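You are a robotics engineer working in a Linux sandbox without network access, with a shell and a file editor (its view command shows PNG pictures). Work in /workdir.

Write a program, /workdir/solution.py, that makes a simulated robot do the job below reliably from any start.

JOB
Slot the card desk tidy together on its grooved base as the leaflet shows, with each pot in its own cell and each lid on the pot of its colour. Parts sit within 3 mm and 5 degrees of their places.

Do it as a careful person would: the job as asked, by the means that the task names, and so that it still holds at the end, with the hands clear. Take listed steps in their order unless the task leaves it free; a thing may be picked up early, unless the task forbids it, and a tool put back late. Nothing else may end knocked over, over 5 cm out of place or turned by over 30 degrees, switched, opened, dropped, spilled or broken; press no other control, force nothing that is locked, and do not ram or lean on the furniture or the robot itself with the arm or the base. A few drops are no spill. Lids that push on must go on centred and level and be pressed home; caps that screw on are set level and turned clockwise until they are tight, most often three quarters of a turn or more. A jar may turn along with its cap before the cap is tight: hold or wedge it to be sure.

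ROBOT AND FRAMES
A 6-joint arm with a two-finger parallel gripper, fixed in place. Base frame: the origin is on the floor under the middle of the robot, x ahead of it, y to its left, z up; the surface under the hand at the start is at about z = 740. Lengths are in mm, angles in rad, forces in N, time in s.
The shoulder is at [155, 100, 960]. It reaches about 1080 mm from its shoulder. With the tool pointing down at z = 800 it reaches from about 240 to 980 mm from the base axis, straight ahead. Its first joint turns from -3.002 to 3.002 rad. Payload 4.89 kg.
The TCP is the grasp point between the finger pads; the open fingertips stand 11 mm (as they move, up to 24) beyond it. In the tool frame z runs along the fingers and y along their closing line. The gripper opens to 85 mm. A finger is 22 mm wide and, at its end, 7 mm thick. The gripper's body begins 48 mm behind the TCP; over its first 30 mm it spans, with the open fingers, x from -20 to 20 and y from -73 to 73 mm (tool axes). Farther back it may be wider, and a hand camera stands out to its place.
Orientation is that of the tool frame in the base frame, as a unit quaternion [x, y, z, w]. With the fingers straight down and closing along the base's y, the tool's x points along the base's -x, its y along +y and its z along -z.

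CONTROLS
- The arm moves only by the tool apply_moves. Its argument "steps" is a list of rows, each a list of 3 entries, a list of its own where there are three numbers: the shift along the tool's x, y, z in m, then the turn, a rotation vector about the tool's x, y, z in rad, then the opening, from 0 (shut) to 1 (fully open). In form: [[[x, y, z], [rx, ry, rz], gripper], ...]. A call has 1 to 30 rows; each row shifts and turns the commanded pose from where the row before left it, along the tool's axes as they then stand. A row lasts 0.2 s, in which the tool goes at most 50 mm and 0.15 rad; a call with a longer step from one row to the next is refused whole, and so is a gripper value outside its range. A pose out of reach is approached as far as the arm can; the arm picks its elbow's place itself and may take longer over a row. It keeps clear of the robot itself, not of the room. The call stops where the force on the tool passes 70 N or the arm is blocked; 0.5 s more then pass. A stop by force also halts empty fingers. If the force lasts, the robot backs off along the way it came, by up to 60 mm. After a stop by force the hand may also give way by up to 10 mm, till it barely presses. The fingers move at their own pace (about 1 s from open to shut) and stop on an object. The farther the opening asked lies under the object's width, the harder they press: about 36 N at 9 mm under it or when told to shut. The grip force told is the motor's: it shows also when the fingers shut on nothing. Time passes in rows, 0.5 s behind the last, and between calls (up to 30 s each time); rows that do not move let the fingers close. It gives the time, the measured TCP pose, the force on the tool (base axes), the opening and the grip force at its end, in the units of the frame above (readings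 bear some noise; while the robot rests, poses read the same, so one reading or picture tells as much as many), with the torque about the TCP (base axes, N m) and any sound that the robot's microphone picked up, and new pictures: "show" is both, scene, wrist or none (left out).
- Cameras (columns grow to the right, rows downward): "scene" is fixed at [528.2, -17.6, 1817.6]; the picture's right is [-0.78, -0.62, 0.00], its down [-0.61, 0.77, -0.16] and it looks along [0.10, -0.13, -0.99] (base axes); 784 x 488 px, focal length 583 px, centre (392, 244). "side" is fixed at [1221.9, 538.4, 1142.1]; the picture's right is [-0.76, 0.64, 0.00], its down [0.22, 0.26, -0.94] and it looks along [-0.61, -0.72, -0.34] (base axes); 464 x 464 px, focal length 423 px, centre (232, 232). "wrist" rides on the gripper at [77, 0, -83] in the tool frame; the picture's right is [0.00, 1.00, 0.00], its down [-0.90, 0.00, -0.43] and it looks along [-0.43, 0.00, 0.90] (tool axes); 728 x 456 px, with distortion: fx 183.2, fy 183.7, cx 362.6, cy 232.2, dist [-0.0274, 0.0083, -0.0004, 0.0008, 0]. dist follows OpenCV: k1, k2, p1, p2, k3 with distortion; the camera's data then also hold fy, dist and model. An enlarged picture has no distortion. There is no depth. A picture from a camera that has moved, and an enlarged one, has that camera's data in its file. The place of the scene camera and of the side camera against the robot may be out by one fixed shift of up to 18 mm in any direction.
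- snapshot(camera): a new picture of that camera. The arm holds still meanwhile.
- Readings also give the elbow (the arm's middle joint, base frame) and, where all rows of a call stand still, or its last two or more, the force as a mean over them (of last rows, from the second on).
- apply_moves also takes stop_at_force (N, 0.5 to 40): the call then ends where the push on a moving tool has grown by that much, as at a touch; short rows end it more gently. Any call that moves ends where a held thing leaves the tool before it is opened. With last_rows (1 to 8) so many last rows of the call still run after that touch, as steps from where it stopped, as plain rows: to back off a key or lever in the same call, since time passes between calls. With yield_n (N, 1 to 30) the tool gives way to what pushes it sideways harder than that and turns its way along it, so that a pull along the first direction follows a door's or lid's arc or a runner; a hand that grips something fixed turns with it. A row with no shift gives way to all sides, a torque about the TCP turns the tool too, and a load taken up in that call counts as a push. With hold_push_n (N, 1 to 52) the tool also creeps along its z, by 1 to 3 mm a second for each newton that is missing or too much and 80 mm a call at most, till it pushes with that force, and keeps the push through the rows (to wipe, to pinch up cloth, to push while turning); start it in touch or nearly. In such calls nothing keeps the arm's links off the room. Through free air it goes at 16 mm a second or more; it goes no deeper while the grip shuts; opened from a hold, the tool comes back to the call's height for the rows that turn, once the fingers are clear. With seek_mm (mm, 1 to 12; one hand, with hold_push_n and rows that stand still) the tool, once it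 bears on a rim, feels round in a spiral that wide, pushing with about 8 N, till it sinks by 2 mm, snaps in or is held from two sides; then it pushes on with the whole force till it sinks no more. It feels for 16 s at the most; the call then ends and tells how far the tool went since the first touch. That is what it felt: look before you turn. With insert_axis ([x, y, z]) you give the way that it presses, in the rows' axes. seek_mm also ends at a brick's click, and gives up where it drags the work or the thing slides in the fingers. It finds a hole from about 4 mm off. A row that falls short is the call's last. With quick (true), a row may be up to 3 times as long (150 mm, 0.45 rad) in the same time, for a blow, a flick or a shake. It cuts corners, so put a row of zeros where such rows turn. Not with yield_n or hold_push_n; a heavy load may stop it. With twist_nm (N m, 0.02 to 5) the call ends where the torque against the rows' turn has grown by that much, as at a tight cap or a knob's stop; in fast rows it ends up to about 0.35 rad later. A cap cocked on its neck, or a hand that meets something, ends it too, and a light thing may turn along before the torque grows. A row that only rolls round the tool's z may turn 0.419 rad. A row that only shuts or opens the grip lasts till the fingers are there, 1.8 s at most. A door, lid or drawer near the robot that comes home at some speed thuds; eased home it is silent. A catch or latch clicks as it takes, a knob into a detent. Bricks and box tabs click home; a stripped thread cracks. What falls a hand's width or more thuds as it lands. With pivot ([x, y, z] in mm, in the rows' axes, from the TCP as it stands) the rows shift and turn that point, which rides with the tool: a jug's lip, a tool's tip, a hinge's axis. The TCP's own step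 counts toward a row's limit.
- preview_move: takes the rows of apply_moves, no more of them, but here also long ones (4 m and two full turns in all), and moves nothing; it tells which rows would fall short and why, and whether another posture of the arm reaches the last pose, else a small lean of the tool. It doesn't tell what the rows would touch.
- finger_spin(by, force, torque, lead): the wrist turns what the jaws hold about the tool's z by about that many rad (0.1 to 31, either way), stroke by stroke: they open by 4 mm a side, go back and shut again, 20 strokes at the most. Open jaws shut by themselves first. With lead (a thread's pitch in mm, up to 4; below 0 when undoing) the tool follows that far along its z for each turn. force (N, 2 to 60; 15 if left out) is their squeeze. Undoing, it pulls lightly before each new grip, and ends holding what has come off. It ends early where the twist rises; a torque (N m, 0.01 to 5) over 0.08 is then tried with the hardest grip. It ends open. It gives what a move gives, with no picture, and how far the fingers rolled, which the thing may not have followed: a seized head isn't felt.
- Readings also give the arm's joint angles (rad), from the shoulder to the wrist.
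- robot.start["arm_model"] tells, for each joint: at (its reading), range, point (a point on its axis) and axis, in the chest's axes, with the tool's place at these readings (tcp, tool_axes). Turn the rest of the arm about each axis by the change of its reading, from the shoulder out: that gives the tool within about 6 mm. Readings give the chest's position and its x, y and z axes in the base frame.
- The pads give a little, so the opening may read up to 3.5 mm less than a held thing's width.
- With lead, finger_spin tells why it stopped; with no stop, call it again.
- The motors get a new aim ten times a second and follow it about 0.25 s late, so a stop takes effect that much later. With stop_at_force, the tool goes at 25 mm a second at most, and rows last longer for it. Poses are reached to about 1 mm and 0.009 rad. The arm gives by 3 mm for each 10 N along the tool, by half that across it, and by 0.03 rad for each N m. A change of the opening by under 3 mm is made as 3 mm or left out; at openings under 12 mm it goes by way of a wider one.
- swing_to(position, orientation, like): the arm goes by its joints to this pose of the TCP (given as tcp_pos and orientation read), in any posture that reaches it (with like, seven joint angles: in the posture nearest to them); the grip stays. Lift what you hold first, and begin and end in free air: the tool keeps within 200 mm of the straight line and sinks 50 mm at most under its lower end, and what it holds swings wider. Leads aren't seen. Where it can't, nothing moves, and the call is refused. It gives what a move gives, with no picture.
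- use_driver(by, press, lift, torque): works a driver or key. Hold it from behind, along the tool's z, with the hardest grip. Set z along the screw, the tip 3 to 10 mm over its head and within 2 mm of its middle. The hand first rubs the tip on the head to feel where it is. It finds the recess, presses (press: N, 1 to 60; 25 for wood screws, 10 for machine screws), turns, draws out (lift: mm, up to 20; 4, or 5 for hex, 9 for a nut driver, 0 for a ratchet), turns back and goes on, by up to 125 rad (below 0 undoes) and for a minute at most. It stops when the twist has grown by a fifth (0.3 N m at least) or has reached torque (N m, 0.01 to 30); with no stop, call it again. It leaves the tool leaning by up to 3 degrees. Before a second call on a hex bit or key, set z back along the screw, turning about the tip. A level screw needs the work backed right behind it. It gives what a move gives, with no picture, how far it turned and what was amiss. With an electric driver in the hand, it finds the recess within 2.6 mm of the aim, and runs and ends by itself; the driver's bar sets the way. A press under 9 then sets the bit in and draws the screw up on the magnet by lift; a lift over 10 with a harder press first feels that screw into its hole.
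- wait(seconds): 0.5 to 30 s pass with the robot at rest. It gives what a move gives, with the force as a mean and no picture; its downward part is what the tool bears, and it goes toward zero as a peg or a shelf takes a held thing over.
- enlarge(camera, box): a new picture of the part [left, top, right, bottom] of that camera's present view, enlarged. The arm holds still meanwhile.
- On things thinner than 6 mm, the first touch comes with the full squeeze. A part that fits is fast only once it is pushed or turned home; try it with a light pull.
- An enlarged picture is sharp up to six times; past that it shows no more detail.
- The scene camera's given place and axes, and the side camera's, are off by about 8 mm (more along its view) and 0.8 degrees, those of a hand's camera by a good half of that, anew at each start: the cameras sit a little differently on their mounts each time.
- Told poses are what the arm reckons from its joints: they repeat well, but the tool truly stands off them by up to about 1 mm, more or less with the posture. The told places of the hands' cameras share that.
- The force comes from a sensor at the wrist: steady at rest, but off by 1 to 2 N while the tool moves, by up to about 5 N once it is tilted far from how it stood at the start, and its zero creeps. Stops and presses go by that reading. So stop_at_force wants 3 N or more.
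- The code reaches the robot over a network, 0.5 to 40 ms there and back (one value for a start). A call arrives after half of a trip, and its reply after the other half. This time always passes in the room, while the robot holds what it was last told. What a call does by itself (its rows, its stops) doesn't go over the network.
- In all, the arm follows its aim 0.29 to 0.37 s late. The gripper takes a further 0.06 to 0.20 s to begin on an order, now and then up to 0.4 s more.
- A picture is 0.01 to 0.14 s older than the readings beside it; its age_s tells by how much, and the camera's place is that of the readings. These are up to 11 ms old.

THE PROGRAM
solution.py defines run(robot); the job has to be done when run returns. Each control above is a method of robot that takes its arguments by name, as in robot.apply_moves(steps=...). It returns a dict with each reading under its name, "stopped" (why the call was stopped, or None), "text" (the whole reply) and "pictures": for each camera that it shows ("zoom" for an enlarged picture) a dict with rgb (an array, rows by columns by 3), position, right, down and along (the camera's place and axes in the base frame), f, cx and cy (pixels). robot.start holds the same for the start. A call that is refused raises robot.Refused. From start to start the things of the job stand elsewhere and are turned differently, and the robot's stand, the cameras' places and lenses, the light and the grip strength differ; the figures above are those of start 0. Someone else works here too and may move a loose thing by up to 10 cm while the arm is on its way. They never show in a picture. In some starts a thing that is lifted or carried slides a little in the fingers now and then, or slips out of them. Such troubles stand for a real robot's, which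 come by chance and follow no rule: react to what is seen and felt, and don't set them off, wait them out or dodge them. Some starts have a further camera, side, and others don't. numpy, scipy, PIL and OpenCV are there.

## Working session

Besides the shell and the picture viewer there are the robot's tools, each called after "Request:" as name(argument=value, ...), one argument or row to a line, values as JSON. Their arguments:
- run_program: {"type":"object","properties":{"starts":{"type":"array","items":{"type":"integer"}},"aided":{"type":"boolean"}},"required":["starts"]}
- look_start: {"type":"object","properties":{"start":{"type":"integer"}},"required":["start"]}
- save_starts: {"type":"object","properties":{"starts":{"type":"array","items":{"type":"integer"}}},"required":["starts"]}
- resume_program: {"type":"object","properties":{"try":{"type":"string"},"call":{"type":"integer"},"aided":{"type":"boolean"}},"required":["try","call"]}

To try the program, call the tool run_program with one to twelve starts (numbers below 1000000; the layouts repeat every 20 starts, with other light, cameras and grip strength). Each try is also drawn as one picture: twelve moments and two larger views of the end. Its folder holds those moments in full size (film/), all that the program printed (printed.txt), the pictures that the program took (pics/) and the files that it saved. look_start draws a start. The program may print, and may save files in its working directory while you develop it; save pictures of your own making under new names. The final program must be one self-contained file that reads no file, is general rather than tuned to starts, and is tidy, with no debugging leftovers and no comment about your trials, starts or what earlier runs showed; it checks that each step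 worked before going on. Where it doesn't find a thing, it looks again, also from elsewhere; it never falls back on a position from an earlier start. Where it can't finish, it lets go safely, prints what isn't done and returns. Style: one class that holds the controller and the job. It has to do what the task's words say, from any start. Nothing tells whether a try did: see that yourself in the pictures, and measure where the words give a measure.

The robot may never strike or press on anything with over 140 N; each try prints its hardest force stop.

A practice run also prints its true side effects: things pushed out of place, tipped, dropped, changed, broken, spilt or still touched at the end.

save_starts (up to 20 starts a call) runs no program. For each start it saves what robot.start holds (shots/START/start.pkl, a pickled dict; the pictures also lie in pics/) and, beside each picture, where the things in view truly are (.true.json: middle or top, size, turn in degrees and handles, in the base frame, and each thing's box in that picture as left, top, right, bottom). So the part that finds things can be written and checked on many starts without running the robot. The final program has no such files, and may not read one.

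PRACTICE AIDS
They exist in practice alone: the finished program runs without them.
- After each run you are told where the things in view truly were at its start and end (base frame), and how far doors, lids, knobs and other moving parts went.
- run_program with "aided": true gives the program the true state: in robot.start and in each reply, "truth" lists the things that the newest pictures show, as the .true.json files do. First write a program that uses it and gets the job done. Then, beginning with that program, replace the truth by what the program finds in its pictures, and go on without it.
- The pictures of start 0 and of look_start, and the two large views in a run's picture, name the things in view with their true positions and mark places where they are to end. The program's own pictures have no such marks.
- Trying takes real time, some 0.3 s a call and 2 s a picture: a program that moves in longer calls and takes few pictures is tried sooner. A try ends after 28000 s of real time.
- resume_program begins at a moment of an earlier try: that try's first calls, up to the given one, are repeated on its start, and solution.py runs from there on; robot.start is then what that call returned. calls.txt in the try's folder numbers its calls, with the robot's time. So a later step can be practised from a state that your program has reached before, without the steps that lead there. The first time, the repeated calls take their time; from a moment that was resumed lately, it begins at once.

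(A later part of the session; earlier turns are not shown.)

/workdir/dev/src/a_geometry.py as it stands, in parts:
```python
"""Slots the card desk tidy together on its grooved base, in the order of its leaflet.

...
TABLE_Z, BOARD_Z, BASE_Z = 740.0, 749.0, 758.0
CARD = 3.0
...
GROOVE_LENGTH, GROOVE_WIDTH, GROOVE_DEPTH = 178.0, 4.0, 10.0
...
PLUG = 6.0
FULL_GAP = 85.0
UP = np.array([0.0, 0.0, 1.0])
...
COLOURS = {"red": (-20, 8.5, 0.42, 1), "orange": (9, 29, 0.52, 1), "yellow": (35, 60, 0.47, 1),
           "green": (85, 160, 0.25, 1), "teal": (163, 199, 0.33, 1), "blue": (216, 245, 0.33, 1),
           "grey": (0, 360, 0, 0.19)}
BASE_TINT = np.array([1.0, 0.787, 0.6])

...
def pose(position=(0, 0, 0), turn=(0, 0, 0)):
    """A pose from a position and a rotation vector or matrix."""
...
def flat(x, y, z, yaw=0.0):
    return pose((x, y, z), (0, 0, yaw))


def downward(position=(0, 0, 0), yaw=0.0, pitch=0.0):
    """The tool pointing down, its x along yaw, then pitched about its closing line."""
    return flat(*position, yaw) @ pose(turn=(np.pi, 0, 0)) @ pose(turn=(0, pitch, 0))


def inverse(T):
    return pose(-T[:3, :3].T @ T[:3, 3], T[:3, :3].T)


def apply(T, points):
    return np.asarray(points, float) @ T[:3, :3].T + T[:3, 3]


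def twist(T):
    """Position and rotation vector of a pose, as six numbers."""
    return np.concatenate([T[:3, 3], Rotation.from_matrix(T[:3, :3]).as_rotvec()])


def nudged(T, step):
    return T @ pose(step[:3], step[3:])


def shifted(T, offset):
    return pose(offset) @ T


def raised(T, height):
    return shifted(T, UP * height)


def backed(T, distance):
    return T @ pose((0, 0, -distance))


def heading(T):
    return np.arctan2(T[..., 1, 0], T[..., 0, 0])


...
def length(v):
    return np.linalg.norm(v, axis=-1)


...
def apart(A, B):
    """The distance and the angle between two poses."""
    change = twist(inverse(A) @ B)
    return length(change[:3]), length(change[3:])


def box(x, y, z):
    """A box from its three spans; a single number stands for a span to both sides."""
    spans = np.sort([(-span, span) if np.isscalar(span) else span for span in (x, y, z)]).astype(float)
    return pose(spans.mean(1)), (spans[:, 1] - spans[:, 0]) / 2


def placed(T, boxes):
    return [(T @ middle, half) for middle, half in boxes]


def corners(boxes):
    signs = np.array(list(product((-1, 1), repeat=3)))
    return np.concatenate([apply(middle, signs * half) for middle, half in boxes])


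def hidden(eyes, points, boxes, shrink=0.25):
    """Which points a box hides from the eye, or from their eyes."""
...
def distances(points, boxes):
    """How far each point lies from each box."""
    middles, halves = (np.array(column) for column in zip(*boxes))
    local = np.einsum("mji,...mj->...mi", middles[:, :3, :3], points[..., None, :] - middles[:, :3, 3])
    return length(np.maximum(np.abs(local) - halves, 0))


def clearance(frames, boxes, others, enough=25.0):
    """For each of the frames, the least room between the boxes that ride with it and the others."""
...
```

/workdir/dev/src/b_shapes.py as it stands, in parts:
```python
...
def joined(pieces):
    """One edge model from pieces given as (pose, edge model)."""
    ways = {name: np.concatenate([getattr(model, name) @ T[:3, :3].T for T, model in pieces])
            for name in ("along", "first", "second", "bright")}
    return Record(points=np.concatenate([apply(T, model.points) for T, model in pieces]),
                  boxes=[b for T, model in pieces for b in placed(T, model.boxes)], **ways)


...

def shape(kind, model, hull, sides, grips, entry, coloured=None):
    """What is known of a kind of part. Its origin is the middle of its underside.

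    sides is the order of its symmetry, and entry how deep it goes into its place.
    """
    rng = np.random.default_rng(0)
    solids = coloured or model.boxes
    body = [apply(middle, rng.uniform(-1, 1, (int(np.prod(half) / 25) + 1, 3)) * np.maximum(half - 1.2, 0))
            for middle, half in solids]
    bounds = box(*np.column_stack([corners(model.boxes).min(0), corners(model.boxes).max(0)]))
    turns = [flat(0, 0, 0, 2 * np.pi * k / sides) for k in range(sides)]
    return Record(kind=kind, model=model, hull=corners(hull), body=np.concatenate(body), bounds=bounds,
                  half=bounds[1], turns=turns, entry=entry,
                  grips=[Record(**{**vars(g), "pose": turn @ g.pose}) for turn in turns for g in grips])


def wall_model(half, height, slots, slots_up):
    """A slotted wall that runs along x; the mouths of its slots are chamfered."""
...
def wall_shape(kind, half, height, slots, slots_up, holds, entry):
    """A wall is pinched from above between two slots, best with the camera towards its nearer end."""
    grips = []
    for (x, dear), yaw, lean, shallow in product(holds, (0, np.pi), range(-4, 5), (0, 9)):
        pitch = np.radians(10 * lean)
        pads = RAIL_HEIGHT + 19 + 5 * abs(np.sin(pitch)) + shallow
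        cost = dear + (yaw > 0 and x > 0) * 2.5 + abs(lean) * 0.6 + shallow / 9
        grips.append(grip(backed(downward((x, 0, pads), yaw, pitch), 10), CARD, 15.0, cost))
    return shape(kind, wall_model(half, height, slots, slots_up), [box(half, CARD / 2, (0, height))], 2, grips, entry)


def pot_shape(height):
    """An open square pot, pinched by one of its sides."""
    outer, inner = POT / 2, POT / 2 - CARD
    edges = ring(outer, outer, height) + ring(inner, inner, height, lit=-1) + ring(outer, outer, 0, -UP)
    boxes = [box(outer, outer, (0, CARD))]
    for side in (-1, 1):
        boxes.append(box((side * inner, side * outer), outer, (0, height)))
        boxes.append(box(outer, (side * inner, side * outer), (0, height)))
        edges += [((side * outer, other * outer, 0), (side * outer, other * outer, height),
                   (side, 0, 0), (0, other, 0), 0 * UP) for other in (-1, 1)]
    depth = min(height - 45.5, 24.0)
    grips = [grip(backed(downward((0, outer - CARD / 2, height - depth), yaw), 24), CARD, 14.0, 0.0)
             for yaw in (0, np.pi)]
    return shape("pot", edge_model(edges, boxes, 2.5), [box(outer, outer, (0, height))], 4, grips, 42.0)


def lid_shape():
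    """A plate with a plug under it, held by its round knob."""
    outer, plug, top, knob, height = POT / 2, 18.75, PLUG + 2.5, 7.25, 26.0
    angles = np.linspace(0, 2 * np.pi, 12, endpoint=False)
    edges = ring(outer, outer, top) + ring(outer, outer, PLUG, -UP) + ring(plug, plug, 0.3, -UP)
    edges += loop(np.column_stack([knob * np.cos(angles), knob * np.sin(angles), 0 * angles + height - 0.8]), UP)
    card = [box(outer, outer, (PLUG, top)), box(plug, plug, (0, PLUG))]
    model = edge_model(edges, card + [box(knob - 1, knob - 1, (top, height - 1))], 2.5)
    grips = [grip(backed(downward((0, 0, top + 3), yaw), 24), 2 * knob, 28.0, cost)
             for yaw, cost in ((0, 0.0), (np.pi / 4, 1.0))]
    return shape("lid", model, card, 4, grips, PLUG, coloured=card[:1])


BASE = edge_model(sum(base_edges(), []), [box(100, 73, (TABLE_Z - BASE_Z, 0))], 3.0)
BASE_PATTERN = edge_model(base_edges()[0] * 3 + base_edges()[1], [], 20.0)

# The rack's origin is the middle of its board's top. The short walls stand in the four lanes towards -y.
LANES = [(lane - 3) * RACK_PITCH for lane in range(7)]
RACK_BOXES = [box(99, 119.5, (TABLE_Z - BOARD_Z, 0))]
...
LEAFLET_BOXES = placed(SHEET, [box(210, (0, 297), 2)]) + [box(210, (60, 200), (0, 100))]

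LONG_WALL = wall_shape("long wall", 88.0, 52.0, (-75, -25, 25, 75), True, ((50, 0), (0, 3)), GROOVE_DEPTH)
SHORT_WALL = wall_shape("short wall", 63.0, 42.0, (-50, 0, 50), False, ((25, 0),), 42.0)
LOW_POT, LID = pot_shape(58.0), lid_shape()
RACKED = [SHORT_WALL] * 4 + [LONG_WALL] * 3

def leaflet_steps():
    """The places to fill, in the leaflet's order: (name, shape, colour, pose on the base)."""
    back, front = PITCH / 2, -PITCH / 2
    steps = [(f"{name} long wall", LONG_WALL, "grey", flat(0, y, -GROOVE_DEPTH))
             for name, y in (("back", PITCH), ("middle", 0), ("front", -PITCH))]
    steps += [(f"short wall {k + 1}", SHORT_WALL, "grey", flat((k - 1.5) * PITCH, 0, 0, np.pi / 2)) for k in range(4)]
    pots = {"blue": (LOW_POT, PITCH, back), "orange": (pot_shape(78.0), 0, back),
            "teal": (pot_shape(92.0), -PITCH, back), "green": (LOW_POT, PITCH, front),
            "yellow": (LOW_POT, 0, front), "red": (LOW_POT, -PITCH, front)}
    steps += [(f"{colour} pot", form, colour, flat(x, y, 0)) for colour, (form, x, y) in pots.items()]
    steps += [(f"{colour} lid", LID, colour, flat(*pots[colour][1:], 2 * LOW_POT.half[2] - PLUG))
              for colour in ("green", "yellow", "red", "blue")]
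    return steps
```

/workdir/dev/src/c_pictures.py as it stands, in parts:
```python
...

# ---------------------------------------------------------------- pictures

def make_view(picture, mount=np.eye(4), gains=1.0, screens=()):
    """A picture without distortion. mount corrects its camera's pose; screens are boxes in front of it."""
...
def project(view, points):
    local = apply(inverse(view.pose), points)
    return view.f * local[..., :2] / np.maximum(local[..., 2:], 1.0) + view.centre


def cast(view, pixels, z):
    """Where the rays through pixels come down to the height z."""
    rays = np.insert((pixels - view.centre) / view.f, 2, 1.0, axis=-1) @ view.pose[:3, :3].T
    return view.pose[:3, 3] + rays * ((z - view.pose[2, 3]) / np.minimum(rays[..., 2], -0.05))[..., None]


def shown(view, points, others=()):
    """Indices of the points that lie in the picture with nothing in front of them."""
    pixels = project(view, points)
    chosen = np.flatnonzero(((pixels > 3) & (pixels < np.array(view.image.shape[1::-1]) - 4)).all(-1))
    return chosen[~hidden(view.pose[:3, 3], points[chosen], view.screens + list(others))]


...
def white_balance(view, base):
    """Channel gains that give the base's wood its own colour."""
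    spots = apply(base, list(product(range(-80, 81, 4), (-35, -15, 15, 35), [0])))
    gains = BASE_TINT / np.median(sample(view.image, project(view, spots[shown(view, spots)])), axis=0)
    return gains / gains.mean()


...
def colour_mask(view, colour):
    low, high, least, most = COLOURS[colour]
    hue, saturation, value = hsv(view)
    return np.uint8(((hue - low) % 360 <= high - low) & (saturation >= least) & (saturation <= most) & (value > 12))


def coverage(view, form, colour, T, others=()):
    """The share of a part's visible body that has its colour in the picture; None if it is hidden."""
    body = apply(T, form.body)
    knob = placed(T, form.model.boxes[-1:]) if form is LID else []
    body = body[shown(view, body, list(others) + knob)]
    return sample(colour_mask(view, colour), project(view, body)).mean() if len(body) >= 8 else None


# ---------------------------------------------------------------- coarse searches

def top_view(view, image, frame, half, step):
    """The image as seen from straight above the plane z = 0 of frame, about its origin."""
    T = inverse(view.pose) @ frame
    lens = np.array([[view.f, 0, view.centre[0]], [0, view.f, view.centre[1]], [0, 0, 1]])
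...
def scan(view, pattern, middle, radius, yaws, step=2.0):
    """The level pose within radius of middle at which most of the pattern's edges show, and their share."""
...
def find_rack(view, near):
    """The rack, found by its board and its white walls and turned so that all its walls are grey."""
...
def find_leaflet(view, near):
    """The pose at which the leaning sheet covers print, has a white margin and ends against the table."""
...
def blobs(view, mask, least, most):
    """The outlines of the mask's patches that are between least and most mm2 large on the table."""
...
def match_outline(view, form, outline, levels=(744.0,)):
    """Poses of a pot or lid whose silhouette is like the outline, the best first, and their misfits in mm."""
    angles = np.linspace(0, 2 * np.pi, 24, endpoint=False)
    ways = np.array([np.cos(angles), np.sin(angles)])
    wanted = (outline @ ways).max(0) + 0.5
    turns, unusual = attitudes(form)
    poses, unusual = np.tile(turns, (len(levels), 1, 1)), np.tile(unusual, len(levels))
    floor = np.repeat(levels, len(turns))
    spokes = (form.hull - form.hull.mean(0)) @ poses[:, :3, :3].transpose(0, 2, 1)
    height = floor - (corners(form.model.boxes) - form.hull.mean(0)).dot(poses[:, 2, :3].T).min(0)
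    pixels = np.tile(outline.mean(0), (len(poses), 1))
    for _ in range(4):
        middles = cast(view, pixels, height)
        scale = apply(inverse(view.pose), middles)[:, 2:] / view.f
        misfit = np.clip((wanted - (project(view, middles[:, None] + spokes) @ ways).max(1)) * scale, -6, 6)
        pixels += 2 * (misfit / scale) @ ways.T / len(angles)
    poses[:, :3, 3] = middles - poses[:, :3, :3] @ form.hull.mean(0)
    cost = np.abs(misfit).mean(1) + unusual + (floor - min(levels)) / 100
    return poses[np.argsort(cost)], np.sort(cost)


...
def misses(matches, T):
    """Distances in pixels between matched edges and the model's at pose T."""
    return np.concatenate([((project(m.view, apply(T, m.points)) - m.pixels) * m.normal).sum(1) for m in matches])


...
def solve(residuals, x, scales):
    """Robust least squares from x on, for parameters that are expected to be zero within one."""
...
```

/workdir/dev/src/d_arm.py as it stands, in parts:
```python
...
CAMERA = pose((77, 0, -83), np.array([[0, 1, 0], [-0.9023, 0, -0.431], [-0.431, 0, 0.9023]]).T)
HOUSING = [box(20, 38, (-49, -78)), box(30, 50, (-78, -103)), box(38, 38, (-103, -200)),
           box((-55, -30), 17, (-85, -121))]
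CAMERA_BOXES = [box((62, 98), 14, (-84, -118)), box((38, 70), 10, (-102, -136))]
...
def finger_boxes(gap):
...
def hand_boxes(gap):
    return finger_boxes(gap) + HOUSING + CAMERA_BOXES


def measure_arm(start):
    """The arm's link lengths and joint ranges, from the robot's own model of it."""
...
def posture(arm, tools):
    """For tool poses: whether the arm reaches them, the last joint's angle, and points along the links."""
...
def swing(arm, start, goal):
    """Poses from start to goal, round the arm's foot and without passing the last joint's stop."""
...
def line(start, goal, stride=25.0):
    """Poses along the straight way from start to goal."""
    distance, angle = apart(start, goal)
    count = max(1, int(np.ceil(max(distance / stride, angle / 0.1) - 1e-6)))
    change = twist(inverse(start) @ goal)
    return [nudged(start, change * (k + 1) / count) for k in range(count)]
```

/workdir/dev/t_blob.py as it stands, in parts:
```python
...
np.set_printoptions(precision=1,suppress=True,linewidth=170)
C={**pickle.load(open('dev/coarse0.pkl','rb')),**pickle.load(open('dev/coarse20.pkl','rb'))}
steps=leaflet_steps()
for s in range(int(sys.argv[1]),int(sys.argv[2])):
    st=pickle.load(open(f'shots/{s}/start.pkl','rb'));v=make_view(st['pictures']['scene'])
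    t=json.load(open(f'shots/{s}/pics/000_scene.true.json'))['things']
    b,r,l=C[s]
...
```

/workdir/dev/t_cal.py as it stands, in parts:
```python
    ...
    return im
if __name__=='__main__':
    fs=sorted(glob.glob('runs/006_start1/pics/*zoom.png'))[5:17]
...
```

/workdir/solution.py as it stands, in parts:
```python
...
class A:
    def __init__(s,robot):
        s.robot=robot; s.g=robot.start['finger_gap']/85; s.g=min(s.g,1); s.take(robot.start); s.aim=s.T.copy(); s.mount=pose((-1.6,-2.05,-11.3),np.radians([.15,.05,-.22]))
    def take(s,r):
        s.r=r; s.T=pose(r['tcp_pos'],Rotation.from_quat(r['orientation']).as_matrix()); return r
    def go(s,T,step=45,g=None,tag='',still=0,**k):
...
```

```bash
cd /workdir; cat > dev/src/e_job.py <<'E'
from d_arm import *


# ---------------------------------------------------------------- the job

TABLE = box(3000, 3000, (0, TABLE_Z))
CLUTTER = box(3000, 3000, (0, 840))  # Loose things stand no higher than this.
LINK_RADIUS = 55.0
STANDOFF, HOVER = 45.0, 25.0
ATTEMPTS = 10


class Setback(Exception):
    """A step did not work."""


class DeskTidy:
    """Controls the robot and builds the desk tidy."""

    def __init__(self, robot):
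        self.robot, self.arm = robot, measure_arm(robot.start)
        self.mounts = {"wrist": np.eye(4), "scene": np.eye(4)}
        self.gains = {"wrist": 1.0, "scene": 1.0}
        self.base = self.rack = self.leaflet = self.held = None
        self.parts = [Record(name=name, form=form, colour=colour, place=place, pose=None, views=[], seated=False)
                      for name, form, colour, place in leaflet_steps()]
        self.rng = np.random.default_rng(0)
        self.setbacks = 0
        self.opening = FULL_GAP
        self.read(robot.start)

    # ------------------------------------------------------------ moving

    def read(self, reply):
        self.tool = pose(reply["tcp_pos"], Rotation.from_quat(reply["orientation"]).as_matrix())
        self.gap = reply["finger_gap"]

    def move(self, poses, gap=None, **guard):
        """Takes the tool through the poses. Tells whether something stopped it."""
        self.opening = self.opening if gap is None else gap
        steps = [twist(inverse(A) @ B) for A, B in zip([self.tool] + poses, poses)]
        rows = [[(step[:3] / 1000).tolist(), step[3:].tolist(), self.opening / FULL_GAP] for step in steps]
        for first in range(0, len(rows), 30):
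            reply = self.robot.apply_moves(steps=rows[first:first + 30], **guard)
            self.read(reply)
            if self.held and self.gap < 0.4 * self.held.grip.width:
                self.held.part.pose, self.held.part.views, self.held = None, [], None
                raise Setback("it slipped out of the fingers")
            if reply["stopped"]:
                return True
        return False

    def go(self, goal, stride=30.0):
        if self.move(line(self.tool, goal, stride) + [goal]):
            raise Setback("the arm was stopped on its way")

    def feel(self, goal, force, stride=4.0):
        """Goes slowly towards goal. Tells whether it met something first."""
        return self.move(line(self.tool, goal, stride), stop_at_force=force)

    def set_gap(self, gap):
        self.move([self.tool], gap)

    def load(self):
        """The boxes of what the hand holds, in the tool's frame."""
        return placed(self.held.pose, [self.held.part.form.bounds]) if self.held else []

    def travel(self, goal, gap=None):
        """Goes up, across above the things on the table, and down to goal."""
        boxes = hand_boxes(max(self.gap, gap or 0)) + self.load()
        obstacles = [CLUTTER] + self.leaflet_boxes(15)
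        for level in range(800, 1300, 10):
            start, end = (raised(T, max(0, level - T[2, 3])) for T in (self.tool, goal))
            way = swing(self.arm, start, end)
            if clearance(np.array([start] + way), boxes, [CLUTTER]).min() > 15 and (
                    clearance(np.array(way), boxes, obstacles).min() > min(
                        10, clearance(np.array([self.tool, goal]), boxes, obstacles[1:]).min() - 1)):
                break
        else:
            raise Setback("there is no free way")
        if start[2, 3] > self.tool[2, 3] + 2:
            self.go(start, 20.0)
        if self.move(swing(self.arm, self.tool, end) + [end], gap) or apart(self.tool, end)[0] > 10:
            raise Setback("the arm did not get to where it was sent")
        if end[2, 3] > goal[2, 3] + 2 and self.feel(goal, 8, 10.0):
            raise Setback("something is in the way")

    def settle(self, point, target, ways, tolerance):
        """Brings a point of the tool to target along the given ways; the arm's aim goes in coarse steps."""
        for attempt in range(8):
            miss = (target - apply(self.tool, point)) @ ways @ ways.T
            if length(miss) < tolerance + 0.05 * attempt:
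                break
            self.move([shifted(self.tool, miss)] * 2)

    def seek(self, way, radius):
        """Feels round for the opening while pushing lightly along way."""
        self.move([self.tool] * 2, hold_push_n=8, seek_mm=radius, insert_axis=(way @ self.tool[:3, :3]).tolist())

    # ------------------------------------------------------------ what stands where

    def leaflet_boxes(self, margin=0.0):
        if self.leaflet is None:
            return []
        return [(middle, half + margin) for middle, half in placed(self.leaflet, LEAFLET_BOXES)]

    def things(self, *without):
        """The boxes of all that is known to stand on the table."""
        boxes = placed(self.base, BASE.boxes) + placed(self.rack, RACK_BOXES) if self.rack is not None else []
        for part in self.parts:
            if part.pose is not None and not any(part is other for other in without):
                boxes += placed(part.pose, part.form.model.boxes)
        return boxes

    def room(self, tools, boxes, obstacles):
        """The room round the hand and the arm at each of the tool poses; negative where they cannot be."""
        arm = posture(self.arm, tools)
        room = np.where(arm.reached, distances(arm.links, obstacles).min((1, 2)) - LINK_RADIUS, -1.0)
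        room[room > 0] = np.minimum(room[room > 0], clearance(tools[room > 0], boxes, obstacles))
        return room

    # ------------------------------------------------------------ looking

    def look(self, middle, span, camera="wrist"):
        """A picture, enlarged to show what lies within span of middle."""
        lens = self.robot.start["pictures"][camera]
        eye = self.tool @ CAMERA if camera == "wrist" else make_view(lens).told
        whole = Record(pose=eye @ self.mounts[camera], f=lens["f"], centre=np.array([lens["cx"], lens["cy"]]))
        size = np.array(lens["rgb"].shape[1::-1])
        share = np.clip(2 * span * lens["f"] / max(apply(inverse(whole.pose), middle)[2], 1) / size[1], 1 / 6, 1)
        corner = np.clip(project(whole, middle) - share * size / 2, 0, (1 - share) * size)
        frame = [int(edge) for edge in (*corner, *(corner + share * size))]
        picture = self.robot.enlarge(camera=camera, box=frame)["pictures"]["zoom"]
        screens = finger_boxes(self.gap) + HOUSING + (CAMERA_BOXES if camera == "scene" else [])
        return make_view(picture, self.mounts[camera], self.gains[camera],
                         placed(self.tool, screens) + self.leaflet_boxes())

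    def visit(self, middle, span, earlier=(), subject=None, height=0.0):
        """Looks at a spot with the hand's camera, from a free side and otherwise than the earlier views."""
        boxes, tools = hand_boxes(FULL_GAP) + self.load(), []
        for yaw, pitch in product(np.radians(np.arange(0, 360, 15)), np.radians((20, 10, 0, -10, -20, -30))):
            tool = downward(yaw=yaw, pitch=pitch)
            tool = raised(tool, 858 + height - corners(placed(tool, boxes))[:, 2].min())
            eye = tool @ CAMERA
            tools.append(shifted(tool, middle - eye[:3, 3] - eye[:3, 2] * (middle[2] - eye[2, 3]) / eye[2, 2]))
        tools = np.array(tools)
        eyes, rolls = tools @ CAMERA, posture(self.arm, np.array([self.tool, *tools])).roll
        cost = 3 * np.abs(tools[:, 2, 0]) + 0.4 * np.abs(rolls[1:] - rolls[0])
        cost += 100 * (self.room(tools, boxes, [TABLE] + self.leaflet_boxes(15)) < 15)
        for offset in product((-15, 15), (-15, 15), [0]):
            cost += 2 * hidden(eyes[:, :3, 3], np.tile(middle + offset, (len(eyes), 1)),
                               self.things(subject) + self.leaflet_boxes())
        for view in earlier:
            cost += 4 * np.exp(2 * (np.einsum("nij,ij->n", eyes[:, :3, :3], view.pose[:3, :3]) - 3))
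        if cost.min() >= 100:
            raise Setback("it is out of the camera's reach")
        self.travel(tools[cost.argmin()], None if self.held else FULL_GAP)
        return self.look(middle, span)

    def survey(self):
        """Finds the base, the rack and the leaflet in the scene camera's picture."""
        picture, home = self.robot.start["pictures"]["scene"], self.tool
        for turn in (0.7, -0.7, 1.2, -1.2, None):
            view = make_view(picture)
            base = scan(view, BASE_PATTERN, cast(view, view.centre, BASE_Z), 600, np.radians(np.arange(0, 360, 3)))
            view.gains = self.gains["scene"] = white_balance(view, base.pose)
            rack, leaflet = find_rack(view, base.pose[:3, 3]), find_leaflet(view, base.pose[:3, 3])
            if base.support > 0.45 and rack.support > 0.42 and leaflet.support > 0.3:
                self.base, self.rack, self.leaflet = base.pose, rack.pose, leaflet.pose
                return
            if turn is None:
                raise Setback("the base, the rack and the leaflet are not all in sight")
            self.go(raised(self.tool, max(0, 1080 - self.tool[2, 3])))
            self.move(swing(self.arm, self.tool, flat(0, 0, self.tool[2, 3] - home[2, 3], turn) @ home))
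            picture = self.robot.snapshot(camera="scene")["pictures"]["scene"]

    def calibrate(self):
        """Finds how the hand's camera sits on its mount, and the base's true pose, from views all round it."""
        views, found, guess = [], [], self.base
        while len(found) < 6:
            if len(views) == 10:
                raise Setback("the base is not seen clearly")
            views.append(self.visit(guess[:3, 3], 100 if found else 150, views, height=40 * (len(views) % 2 == 0)))
            if not found:
                yaws = heading(guess) + np.radians(np.arange(-30, 31, 2))
                guess = max((scan(views[-1], BASE_PATTERN, guess[:3, 3] + UP * dz, 130, yaws) for dz in (-12, 0, 12)),
                            key=lambda hit: hit.support).pose
            sighting = fit(views[-1:], BASE, guess, (8, 8, 8, 0.02, 0.02, 0.03), climbs=2)
            if sighting.support > 0.55:
                found.append(sighting)
        matches = [sighting.matches[0] for sighting in found]
        guess = flat(*np.median([s.pose[:2, 3] for s in found], axis=0), BASE_Z, heading(found[0].pose))
        sigma = np.array([10, 10, 10, 0.02, 0.02, 0.02, 10, 10, 1, 0.004, 0.004, 0.05] + [0.4] * 3 * len(matches))

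        def residuals(x):
            x = x * sigma
            for match, sway in zip(matches, x[12:].reshape(-1, 3)):
                match.view.pose = shifted(nudged(match.view.told, x[:6]), sway)
            return misses(matches, nudged(guess, x[6:12]))

        x = solve(residuals, np.zeros(len(sigma)), (100, 40, 15, 5, 2, 1, 1, 1))
        if np.abs(x[12:]).max() > 4 or np.median(np.abs(residuals(x))) > 0.8:
            raise Setback("the views of the base do not agree")
        base = nudged(guess, (x * sigma)[6:12])
        offset = pose((base[:3, 3] - self.base[:3, 3]) * (1, 1, 0))
        self.mounts["wrist"] = nudged(np.eye(4), (x * sigma)[:6])
        self.gains["wrist"] = white_balance(matches[0].view, base)
        self.base, self.rack, self.leaflet = flat(*base[:3, 3], heading(base)), offset @ self.rack, offset @ self.leaflet
        told = make_view(self.robot.start["pictures"]["scene"]).told
        self.mounts["scene"] = inverse(told) @ offset @ told

    def find_walls(self):
        """Measures the rack and notes which wall stands in which lane."""
        lanes = [flat(0, y, 0) for y in LANES]
        model, views = joined([(lane, form.model) for lane, form in zip(lanes, RACKED)]), []
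        for _ in range(3):
            views.append(self.visit(apply(self.rack, (0, 0, 45)), 130, views))
            found = fit(views[-1:], model, self.rack, (8, 8, 1, 0.004, 0.004, 0.03), placed(self.rack, RACK_BOXES), 2)
            if found.support > 0.5:
                break
        else:
            raise Setback("the rack is not seen clearly")
        self.rack = flat(*found.pose[:2, 3], BOARD_Z, heading(found.pose))
        for lane, form in zip(lanes, RACKED):
            part = next(part for part in self.parts if part.form is form and part.pose is None)
            part.pose, part.views = self.rack @ lane, views[-1:]

    def notice(self, view):
        """Measures the loose pots and lids that a view of the hand's camera shows."""
        for colour in PAINTS:
            loose = [part for part in self.parts if part.colour == colour and not part.seated]
            for outline in blobs(view, colour_mask(view, colour), 600, 12000):
                if any(part.colour == colour and part.views and outline_misfit(view, part.form, part.pose, outline) < 2
                       for part in self.parts):
                    continue
                others = self.things(*loose)
                options = [(recognise(view, part.form, colour, outline, others), part) for part in loose]
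                found, part = max(options, key=lambda option: option[0].merit, default=(None, None))
                if part and found.merit > 0.45:
                    part.pose, part.views = found.pose, [view]

    def sightings(self, part):
        """Spots where the scene camera shows the part's colour, the likeliest first."""
        middle = apply(self.base, (120, 0, 0))
        view, spots = self.look(middle, 380, "scene"), []
        known = [centre(other) for other in self.parts if other.colour == part.colour and other.views]
        for outline in blobs(view, colour_mask(view, part.colour), 300, 12000):
            spot = cast(view, outline.mean(0), BASE_Z + 10)
            if len(shown(view, spot[None])) and all(length((spot - other)[:2]) > 25 for other in known):
                spots.append((match_outline(view, part.form, outline)[1][0] + length(spot - middle) / 300, spot))
        return [spot for _, spot in sorted(spots, key=lambda entry: entry[0])]

    def locate(self, part):
        """Looks for a loose pot or lid: where it was, where its colour shows, and then all over the table."""
        views = []
        spots = [centre(part)] if part.pose is not None else []
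        part.pose, part.views = None, []
        for source in (lambda: spots, lambda: self.sightings(part)[:3], lambda: self.sightings(part)[:3]):
            for spot in source():
                views.append(self.visit(spot, 100, views, part))
                self.notice(views[-1])
                if part.views:
                    return
        raise Setback("it is not in sight")

    def measure(self, part, view, sigma):
        """Refines a part's pose with a new view. Tells whether the view bears it out."""
        others = self.things(part)
        found = fit([view], part.form.model, part.pose, sigma, others)
        share = coverage(view, part.form, part.colour, found.pose, others)
        if found.support < 0.45 or share is not None and share < 0.6:
            return False
        part.pose, part.views = found.pose, [view]
        return True

    # ------------------------------------------------------------ picking up

    def effort(self, tools, gap, obstacles):
        """How awkward it is to come to each of the tool poses along the fingers; infinite where it can't be done."""
        boxes = hand_boxes(gap)
        stages = [tools @ pose((0, 0, -back)) for back in (0, 15, 30, STANDOFF)]
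        stages.append(raised(stages[-1], 70))
        room = np.min([self.room(stage, boxes, obstacles + [TABLE] + self.leaflet_boxes()) for stage in stages], axis=0)
        cost = np.maximum(5 - room, 0) + np.maximum(25 - clearance(tools, boxes, self.leaflet_boxes()), 0) / 5
        cost += 2 * (1 + tools[:, 2, 2]) + np.maximum(np.abs(posture(self.arm, tools).roll) - 2.7, 0) * 10
        return np.where(room > 1, cost, np.inf)

    def placings(self, part, holds, gap):
        """For tool poses in the part's frame, the effort to seat it in each of its turns."""
        goals = np.array([self.base @ part.place @ turn for turn in part.form.turns])
        tools = (goals[None] @ holds[:, None]).reshape(-1, 4, 4)
        efforts = self.effort(tools, gap, self.things(part))
        lifted = posture(self.arm, raised(tools, part.form.entry + HOVER + 60)).reached
        return np.where(lifted, efforts, np.inf).reshape(len(holds), -1)

    def choose_grip(self, part):
        grips = part.form.grips
        holds, gap = np.array([grip.pose for grip in grips]), max(grip.gap for grip in grips)
        cost = self.effort(part.pose @ holds, gap, self.things()) + self.placings(part, holds, gap).min(1)
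        cost += [grip.cost for grip in grips] + self.setbacks * self.rng.uniform(0, 1.5, len(grips))
        if np.isinf(cost.min()):
            raise Setback("there is no way to take hold of it")
        return grips[cost.argmin()]

    def pick(self, part):
        grip = self.choose_grip(part)
        self.travel(backed(part.pose @ grip.pose, STANDOFF), grip.gap)
        view = self.look(centre(part), part.form.half.max() + 20)
        if not self.measure(part, view, part.form.play):
            part.views = []
            raise Setback("it is no longer where it was")
        tool = part.pose @ grip.pose
        if apart(backed(tool, STANDOFF), self.tool)[0] > 8:
            raise Setback("it has shifted")
        self.go(backed(tool, STANDOFF - 5))
        if self.feel(tool, 6):
            part.views = []
            raise Setback("the fingers met something")
        self.settle((0, 0, 0), tool[:3, 3], np.eye(3), 1.0)
        self.set_gap(grip.squeeze)
        if abs(self.gap - grip.width) > 0.6 * min(grip.width, 6):
            part.views = []
            raise Setback("the fingers missed it")
        # The pads square the part up between them.
        askew = twist(inverse(tool) @ self.tool) * (1, 0, 1, 0, 1, part.form is LID)
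        self.held = Record(part=part, grip=grip, pose=inverse(nudged(grip.pose, askew)))
        part.pose, part.views = None, []
        self.go(raised(self.tool, 15), 5.0)

    # ------------------------------------------------------------ putting in place

    def check_hold(self, view):
        """Measures how the part sits in the fingers."""
        held, form = self.held, self.held.part.form
        model = joined([(held.pose, form.model)])
        found = fit([view], model, self.tool, (2, 0.5, 2, 0.01, 0.03, 0.04 if form is LID else 0.004))
        held.pose = inverse(self.tool) @ found.pose @ held.pose

    def socket(self, part, view):
        """The part's place, as the things that it goes into are seen to stand."""
        kinds = {"long wall": (), "short wall": ("long wall",), "pot": ("long wall", "short wall"), "lid": ("pot",)}
        mates = [other for other in self.parts if other.seated and other.form.kind in kinds[part.form.kind]
                 and (part.form is not LID or other.colour == part.colour)]
        back = inverse(part.place)
        model = joined([(back @ other.place, other.form.model) for other in mates] or [(back, BASE)])
        others = self.things(*mates) + placed(self.tool @ self.held.pose, part.form.model.boxes)
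        found = fit([view], model, self.base @ part.place, (2, 2, 0.5, 0.003, 0.003, 0.02), others)
        if found.support < 0.4:
            raise Setback("its place is not seen clearly")
        return found.pose

    def tip_in(self, goal):
        """Sets a long wall's near corner into the groove, draws it to the groove's end and lowers the wall."""
        hold = inverse(self.held.pose)
        side = np.sign(apply(hold, (20, 0, 0))[0])
        corner, along = np.array([side * LONG_WALL.half[0], 0, 0]), side * goal[:3, 0]
        point = apply(self.held.pose, corner)
        tilted = goal @ pose(corner, (0, side * np.radians(3.5), 0)) @ pose(-corner) @ hold
        self.go(shifted(tilted, (GROOVE_DEPTH + 4) * UP - 2.5 * along), 10.0)
        self.settle(point, apply(goal, corner), goal[:3, 1:2], 0.2)

        def height():
            return apply(self.tool, point)[2] - goal[2, 3]

        self.feel(raised(self.tool, 4 - height()), 4, 2.0)
        if height() > GROOVE_DEPTH - 2.5:
            self.seek(-UP, 3)
            if height() > GROOVE_DEPTH - 2.5:
                raise Setback("it did not find the groove")
        self.feel(shifted(self.tool, along * (1.5 + (apply(goal, corner) - apply(self.tool, point)) @ along)), 3, 1.0)
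        now = apply(self.tool, point)
        self.go(pose(now + UP * (3 - height()), goal[:3, :3]) @ pose(-corner) @ hold, 4.0)
        self.feel(raised(self.tool, -height() - 3), 6, 2.0)
        if height() > 2.5:
            raise Setback("it did not go down into the groove")

    def push_in(self, goal):
        """Lowers a short wall, a pot or a lid straight into its place."""
        form, point = self.held.part.form, self.held.pose[:3, 3]
        self.go(raised(goal, form.entry + 4) @ inverse(self.held.pose), 10.0)
        self.settle(point, goal[:3, 3], goal[:3, :2], 0.35)

        def height():
            return apply(self.tool, point)[2] - goal[2, 3]

        for attempt in range(3):
            self.feel(raised(self.tool, -height() - 3), form.press, 3.0)
            if height() < 1.8:
                return
            if attempt < 2:
                self.seek(-UP, 3 + attempt)
        raise Setback("it did not go home")

    def release(self):
        part, hold, self.held = self.held.part, self.held, None
        part.pose = self.tool @ hold.pose
        self.set_gap(hold.grip.gap)
        self.go(backed(self.tool, STANDOFF), 10.0)

    def put(self, part):
        form = part.form
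        efforts = self.placings(part, inverse(self.held.pose)[None], self.held.grip.gap)[0]
        turn = form.turns[efforts.argmin()]
        goal = self.base @ part.place @ turn
        self.travel(raised(goal, form.entry + HOVER) @ inverse(self.held.pose))
        view = self.look(apply(goal, UP * (form.entry + HOVER)), form.half[0] + 30)
        self.check_hold(view)
        goal = self.socket(part, view) @ turn
        (self.tip_in if form is LONG_WALL else self.push_in)(goal)
        self.release()
        part.pose = goal
        self.go(raised(self.tool, 40))
        self.inspect(part, self.look(centre(part), form.half[0] + 40))

    def inspect(self, part, view):
        """Measures the base and a part on it, and notes whether the part is in its place."""
        seated = [other for other in self.parts if other.seated]
        model = joined([(np.eye(4), BASE)] + [(inverse(self.base) @ other.pose, other.form.model) for other in seated])
        found = fit([view], model, self.base, (1.5, 1.5, 0.2, 0.001, 0.001, 0.01), self.things(*seated))
        if found.support > 0.4:
            for other in seated:
                other.pose = found.pose @ inverse(self.base) @ other.pose
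            self.base = found.pose
        if not self.measure(part, view, part.form.play):
            part.views = []
            raise Setback("it is not seen in its place")
        middle = part.form.bounds[0]
        distance, angle = min((apart(self.base @ part.place @ turn @ middle, part.pose @ middle)
                               for turn in part.form.turns), key=lambda error: error[1])
        part.seated = distance < 2.6 and angle < np.radians(2.5 if part.form is LONG_WALL else 4.2)
        if not part.seated:
            raise Setback(f"it sits {distance:.1f} mm and {np.degrees(angle):.1f} degrees off its place")

    # ------------------------------------------------------------ the whole job

    def persist(self, name, step):
        """Does a step until it works."""
        for self.setbacks in range(ATTEMPTS):
            try:
                return step()
            except (Setback, self.robot.Refused) as trouble:
                print(f"{name}: {trouble}")
        raise Setback(f"gave up on the {name}")

    def install(self, part):
        if not self.held:
            if self.opening < 12:
                self.set_gap(15.0)
            if not part.views:
                self.locate(part)
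            self.pick(part)
        self.put(part)

    def run(self):
        try:
            self.survey()
            self.persist("base", self.calibrate)
            self.persist("rack", self.find_walls)
            for part in self.parts:
                self.persist(part.name, lambda: self.install(part))
        except Setback as trouble:
            print(trouble)
        missing = [part.name for part in self.parts if not part.seated]
        print("Not in place: " + ", ".join(missing) if missing else "The desk tidy is complete.")


def run(robot):
    DeskTidy(robot).run()
E
python3 - <<'E'
import re
p='/workdir/dev/src/a_geometry.py';s=open(p).read()
s=s.replace('''BASE_TINT =''','''PAINTS = [colour for colour in COLOURS if colour != "grey"]
BASE_TINT =''')
open(p,'w').write(s)
p='/workdir/dev/src/b_shapes.py';s=open(p).read()
s=s.replace('def shape(kind, model, hull, sides, grips, entry, coloured=None):','def shape(kind, model, hull, sides, grips, entry, press, play, coloured=None):')
s=s.replace('''sides is the order of its symmetry, and entry how deep it goes into its place.''','''sides is the order of its symmetry, entry how deep it goes into its place, press the force that
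    takes it home, and play how far off it may be from where it is expected.''')
s=s.replace('half=bounds[1], turns=turns, entry=entry,','half=bounds[1], turns=turns, entry=entry, press=press, play=play,')
s=s.replace('''    return shape(kind, wall_model(half, height, slots, slots_up), [box(half, CARD / 2, (0, height))], 2, grips, entry)''','''    return shape(kind, wall_model(half, height, slots, slots_up), [box(half, CARD / 2, (0, height))], 2, grips,
                 entry, 12.0, (2, 1, 1, 0.04, 0.01, 0.01))''')
s=s.replace('''[box(outer, outer, (0, height))], 4, grips, 42.0)''','''[box(outer, outer, (0, height))], 4, grips,
                 42.0, 6.0, (2, 2, 1.5, 0.03, 0.03, 0.04))''')
s=s.replace('''4, grips, PLUG, coloured=card[:1])''','''4, grips, PLUG, 8.0, (2, 2, 2, 0.05, 0.05, 0.04), coloured=card[:1])''')
s=s.replace('''def leaflet_steps():''','''def centre(part):
    return apply(part.pose, part.form.bounds[0][:3, 3])


def leaflet_steps():''')
open(p,'w').write(s)
p='/workdir/dev/src/c_pictures.py';s=open(p).read()
s+='''

def outline_misfit(view, form, T, outline):
    """How far, in mm, a part's silhouette lies from the outline on average."""
    hull = apply(T, form.hull)
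    misfit = (outline @ COMPASS).max(0) + 0.5 - (project(view, hull) @ COMPASS).max(0)
    return np.abs(misfit).mean() * abs(apply(inverse(view.pose), hull.mean(0))[2]) / view.f


def recognise(view, form, colour, outline, others):
    """The pose of a pot or lid that best explains a coloured patch, and how well it does."""
    poses, costs = match_outline(view, form, outline)
    best, tried = Record(pose=poses[0], merit=0.0), []
    for guess in poses[costs < min(costs[0] + 1.0, 4.5)]:
        if len(tried) < 4 and all(guess[:3, 2] @ other[:3, 2] < 0.98 for other in tried):
            tried.append(guess)
            found = fit([view], form.model, guess, (3, 3, 4, 0.08, 0.08, 0.08), others, 2)
            found.merit = found.support * (coverage(view, form, colour, found.pose, others) or 0.0)
            found.merit -= min(outline_misfit(view, form, found.pose, outline), 4) / 20
            best = max(best, found, key=lambda option: option.merit)
    return best
'''
s=s.replace('''    angles = np.linspace(0, 2 * np.pi, 24, endpoint=False)
    ways = np.array([np.cos(angles), np.sin(angles)])
    wanted = (outline @ ways).max(0) + 0.5''','''    wanted = (outline @ COMPASS).max(0) + 0.5''')
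s=s.replace('spokes) @ ways).max(1)','spokes) @ COMPASS).max(1)').replace('@ ways.T / len(angles)','@ COMPASS.T / COMPASS.shape[1]')
s=s.replace('''# ---------------------------------------------------------------- coarse searches
''','''# ---------------------------------------------------------------- coarse searches

COMPASS = np.array([np.cos(np.arange(24) * np.pi / 12), np.sin(np.arange(24) * np.pi / 12)])

''')
open(p,'w').write(s)
E
cat > dev/build.py <<'E'
import sys,re,glob
text=''
for f in sorted(glob.glob('/workdir/dev/src/[a-z]_*.py')):
    s=open(f).read()
    s=re.sub(r'\Afrom [a-z]_\w+ import \*\n','',s)
    text+=s
if len(sys.argv)>1:
    for name in sys.argv[1:]: text+='\n\n'+open(f'/workdir/dev/{name}.py').read()
open('/workdir/solution.py','w').write(text)
print(len(text.splitlines()),'lines')
E
cat > dev/debug.py <<'E'
import pickle, time, traceback
np.set_printoptions(precision=2, suppress=True, linewidth=200)
DEG = np.array([1, 1, 1, 57.3, 57.3, 57.3])
_fit = fit
LOG = []
def fit(views, model, guess, sigma, others=(), climbs=1):
    r = _fit(views, model, guess, sigma, others, climbs)
    import sys
    caller = sys._getframe(1).f_code.co_name
    LOG.append(dict(caller=caller, views=[(getattr(v, 'n', -1), v.pose, v.gains, v.screens) for v in views], model=model,
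                    guess=guess, sigma=sigma, others=list(others), climbs=climbs, pose=r.pose, support=r.support))
    if caller != 'recognise':
        print(f'      fit#{len(LOG) - 1} {caller} pic {[getattr(v, "n", -1) for v in views]} sup {r.support:.2f}/{r.asked}', twist(inverse(guess) @ r.pose) * DEG)
    return r
_recognise = recognise
def recognise(view, form, colour, outline, others):
    r = _recognise(view, form, colour, outline, others)
    print(f'      recognise pic {view.n} {colour} {form.kind} merit {r.merit:.2f} at', apply(r.pose, form.bounds[0][:3, 3]), f'tilt {np.degrees(np.arccos(r.pose[2, 2])):.0f}')
    return r

class Spy:
    def __init__(s, robot):
        s.robot, s.start, s.Refused, s.n, s.last = robot, robot.start, robot.Refused, 0, robot.start
    def __getattr__(s, name):
        def call(**k):
            s.n += 1
            s.last = getattr(s.robot, name)(**k)
            return s.last
        return call

class Debug(DeskTidy):
    goal = None
    def say(s, *a):
        print(f'[{s.robot.n} t{s.robot.last.get("clock", 0):.0f} c{time.process_time():.0f}]', *a, flush=True)
    def move(s, poses, gap=None, **guard):
        try:
            return super().move(poses, gap, **guard)
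        finally:
            r = s.robot.last
            if s.goal is not None and s.held:
                s.say('   ', {k: v for k, v in guard.items() if k != 'insert_axis'} or '', 'in goal', twist(inverse(s.goal) @ s.tool @ s.held.pose) * DEG,
                      'F', r['force'], 'gap', r['finger_gap'], (r['stopped'] or '')[:40])
            elif r['stopped']:
                s.say('    stopped', r['stopped'][:200], s.tool[:3, 3], 'F', r['force'], 'gap', r['finger_gap'])
    def look(s, middle, span, camera='wrist'):
        v = super().look(middle, span, camera); v.n = s.robot.n
        return v
    def tip_in(s, goal):
        s.goal = goal
        try: super().tip_in(goal)
        finally: s.goal = None
    def push_in(s, goal):
        s.goal = goal
        try: super().push_in(goal)
        finally: s.goal = None
    def choose_grip(s, part):
        g = super().choose_grip(part)
        s.say(part.name, 'at', centre(part), 'grip', g.pose[:3, 3], 'z', g.pose[:3, 2], 'x', g.pose[:3, 0])
        return g
    def calibrate(s):
        super().calibrate()
        s.say('mount', twist(s.mounts['wrist']) * DEG, 'base', twist(s.base) * DEG, 'gains', s.gains)
    def inspect(s, part, view):
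        try: super().inspect(part, view)
        finally:
            if part.pose is not None:
                m = part.form.bounds[0]
                e = min((twist(inverse(s.base @ part.place @ m) @ part.pose @ t @ m) for t in part.form.turns), key=lambda e: length(e[3:]))
                s.say('INSPECT', part.name, part.seated, e * DEG)

def run(robot):
    t0 = time.time()
    job = Debug(Spy(robot))
    try:
        job.run()
    except Exception:
        traceback.print_exc(file=__import__('sys').stdout)
    job.say('END real', round(time.time() - t0), 'base', twist(job.base) * DEG if job.base is not None else None)
    plain = lambda x: {k: plain(v) for k, v in vars(x).items()} if isinstance(x, Record) else x
    pickle.dump(dict(log=[{k: plain(v) for k, v in e.items()} for e in LOG], mounts=job.mounts, gains=job.gains, base=job.base, rack=job.rack, leaflet=job.leaflet), open('log.pkl', 'wb'))
E
python3 dev/build.py debug; cat > dev/t_plan.py <<'E'
import sys,time,pickle,json;sys.path.insert(0,'dev/src')
from e_job import *
np.set_printoptions(precision=1,suppress=True,linewidth=170)
C={**pickle.load(open('dev/coarse0.pkl','rb')),**pickle.load(open('dev/coarse20.pkl','rb'))}
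def make(s):
    st=pickle.load(open(f'shots/{s}/start.pkl','rb'))
    j=DeskTidy(Record(start=st));b,r,l=C[s]
    t=json.load(open(f'shots/{s}/pics/000_scene.true.json'))['things']
    B=[x for x in t if x['name']=='grooved base'][0]
    off=pose(np.array(B['centre'][:2]+[0])-b.pose[:3,3]*[1,1,0])
    j.base,j.rack,j.leaflet=off@b.pose,off@r.pose,off@l.pose
    for y,form in zip(LANES,RACKED):
        next(p for p in j.parts if p.form is form and p.pose is None).pose=j.rack@flat(0,y,0)
    for x in t:
        for p in j.parts:
            if p.name==x['name'].replace('card ',''):
                p.pose=flat(*x['centre'],np.radians(x['yaw']))@inverse(p.form.bounds[0])
    return j
if __name__=='__main__':
  for s in range(int(sys.argv[1]),int(sys.argv[2])):
    j=make(s);out=[];t0=time.time()
    for p in j.parts:
        if p.pose is not None:
            try:
                g=j.choose_grip(p);H=g.pose[None]
                out.append(f"{p.name[:5]}:{g.cost:.0f}/{j.effort(p.pose@H,g.gap,j.things())[0]:.0f}/{j.placings(p,H,g.gap).min():.0f}")
            except Setback as e: out.append(p.name+' NONE')
        p.pose=j.base@p.place;p.seated=True
    print(s,' '.join(out),round(time.time()-t0,1),flush=True)
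E
python3 dev/t_plan.py 0 20
```

```text
1271 lines
0 back :2/0/0 middl:2/0/0 front:1/1/0 short:0/0/0 short:0/0/0 short:0/0/0 short:0/0/0 blue :0/0/1 orang:0/0/0 teal :0/0/0 yello:0/0/1 red p:0/0/1 yello:0/1/0 red l:0/1/0 blue :0/1/0 4.8
1 back :0/1/0 middl:0/1/0 front:0/0/0 short:0/0/0 short:0/0/0 short:0/0/0 short:0/0/0 blue :0/0/1 orang:0/0/0 teal :0/0/0 yello:0/0/1 red p:0/0/1 yello:0/1/0 red l:0/1/0 blue :0/1/0 5.2
2 back :0/1/0 middl:0/1/0 front:1/0/0 short:0/0/0 short:0/0/0 short:0/0/0 short:0/0/0 blue :0/0/1 orang:0/0/0 teal :0/0/0 yello:0/0/1 red p:0/0/1 yello:0/1/0 red l:0/1/0 blue :0/1/0 5.0
3 back :0/1/0 middl:0/1/0 front:0/0/0 short:0/0/0 short:0/0/0 short:0/0/0 short:0/0/0 blue :0/0/1 orang:0/0/0 teal :0/0/0 yello:0/0/1 red p:0/0/1 yello:0/1/0 red l:0/1/0 blue :0/1/0 5.3
4 back :0/1/0 middl:0/1/0 front:0/0/0 short:0/0/0 short:0/0/0 short:0/0/0 short:0/0/0 blue :0/0/1 orang:0/0/0 teal :0/0/0 yello:0/0/1 red p:0/0/1 yello:0/1/0 red l:0/1/0 blue :0/1/0 4.9
5 back :0/1/0 middl:0/1/0 front:1/0/0 short:0/0/0 short:0/0/0 short:0/0/0 short:0/0/0 blue :0/0/1 orang:0/0/0 teal :0/0/0 yello:0/0/1 red p:0/0/1 yello:0/1/0 red l:0/1/0 blue :0/1/0 4.9
6 back :2/0/0 middl:2/0/0 front:1/1/0 short:0/0/0 short:0/0/0 short:0/0/0 short:0/0/0 blue :0/0/1 orang:0/0/0 teal :0/0/0 yello:0/0/1 red p:0/0/1 yello:0/1/0 red l:0/1/0 blue :0/1/0 4.8
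7 back :0/1/0 middl:0/1/0 front:0/0/0 short:0/0/0 short:0/0/0 short:0/0/0 short:0/0/0 blue :0/0/1 orang:0/0/0 teal :0/0/0 yello:0/0/1 red p:0/0/1 yello:0/1/0 red l:0/1/0 blue :0/1/0 5.1
8 back :0/1/0 middl:0/1/0 front:0/0/0 short:0/0/0 short:0/0/0 short:0/0/0 short:0/0/0 blue :0/0/1 orang:0/0/0 teal :0/0/0 yello:0/0/1 red p:0/0/1 yello:0/1/0 red l:0/1/0 blue :0/1/0 5.2
9 back :0/1/0 middl:0/1/0 front:0/0/0 short:0/0/0 short:0/0/0 short:0/0/0 short:0/0/0 blue :0/0/1 orang:0/0/0 teal :0/0/0 yello:0/0/1 red p:0/0/1 yello:0/1/0 red l:0/1/0 blue :0/1/0 5.0
10 back :0/1/0 middl:0/1/0 front:0/0/0 short:0/0/0 short:0/0/0 short:0/0/0 short:2/0/0 blue :0/0/1 orang:0/0/0 teal :0/0/0 yello:0/0/1 red p:0/0/1 yello:0/1/0 red l:0/1/0 blue :0/1/0 5.0
11 back :0/1/0 middl:0/1/0 front:0/0/0 short:0/0/0 short:0/0/0 short:0/0/0 short:0/0/0 blue :0/0/1 orang:0/0/0 teal :0/0/0 yello:0/0/1 red p:0/0/1 yello:0/1/0 red l:0/1/0 blue :0/1/0 5.1
12 back :2/0/0 middl:2/0/0 front:1/1/0 short:0/0/0 short:0/0/0 short:0/0/0 short:0/0/0 blue :0/0/1 orang:0/0/0 teal :0/0/0 yello:0/0/1 red p:0/0/1 yello:0/1/0 red l:0/1/0 blue :0/1/0 4.7
13 back :0/1/0 middl:0/1/0 front:0/0/0 short:0/0/0 short:0/0/0 short:0/0/0 short:0/0/0 blue :0/0/1 orang:0/0/0 teal :0/0/0 yello:0/0/1 red p:0/0/1 yello:0/1/0 red l:0/1/0 blue :0/1/0 5.2
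14 back :2/0/0 middl:2/0/0 front:2/1/0 short:0/0/0 short:0/0/0 short:0/0/0 short:1/1/0 blue :0/0/1 orang:0/0/0 teal :0/0/0 yello:0/0/1 red p:0/0/1 yello:0/1/0 red l:0/1/0 blue :0/1/0 4.5
15 back :0/1/0 middl:0/1/0 front:0/0/0 short:0/0/0 short:0/0/0 short:0/0/0 short:0/0/0 blue :0/0/1 orang:0/0/0 teal :0/0/0 yello:0/0/1 red p:0/0/1 yello:0/1/0 red l:0/1/0 blue :0/1/0 5.1
16 back :0/1/0 middl:0/1/0 front:0/0/0 short:0/0/0 short:0/0/0 short:0/0/0 short:0/0/0 blue :0/0/1 orang:0/0/0 teal :0/0/0 yello:0/0/1 red p:0/0/1 yello:0/1/0 red l:0/1/0 blue :0/1/0 5.1
17 back :0/1/0 middl:0/1/0 front:1/0/0 short:0/0/0 short:0/0/0 short:0/0/0 short:0/0/0 blue :0/0/1 orang:0/0/0 teal :0/0/0 yello:0/0/1 red p:0/0/1 yello:0/1/0 red l:0/1/0 blue :0/1/0 4.9
18 back :0/1/0 middl:0/1/0 front:0/0/0 short:0/0/0 short:0/0/0 short:0/0/0 short:0/0/0 blue :0/0/1 orang:0/0/0 teal :0/0/0 yello:0/0/1 red p:0/0/1 yello:0/1/0 red l:0/1/0 blue :0/1/0 4.8
19 back :0/1/0 middl:0/1/0 front:0/0/0 short:0/0/0 short:0/0/0 short:0/0/0 short:0/0/0 blue :0/0/1 orang:0/0/0 teal :0/0/0 yello:0/0/1 red p:0/0/1 yello:0/1/0 red l:0/1/0 blue :0/1/0 4.8
```

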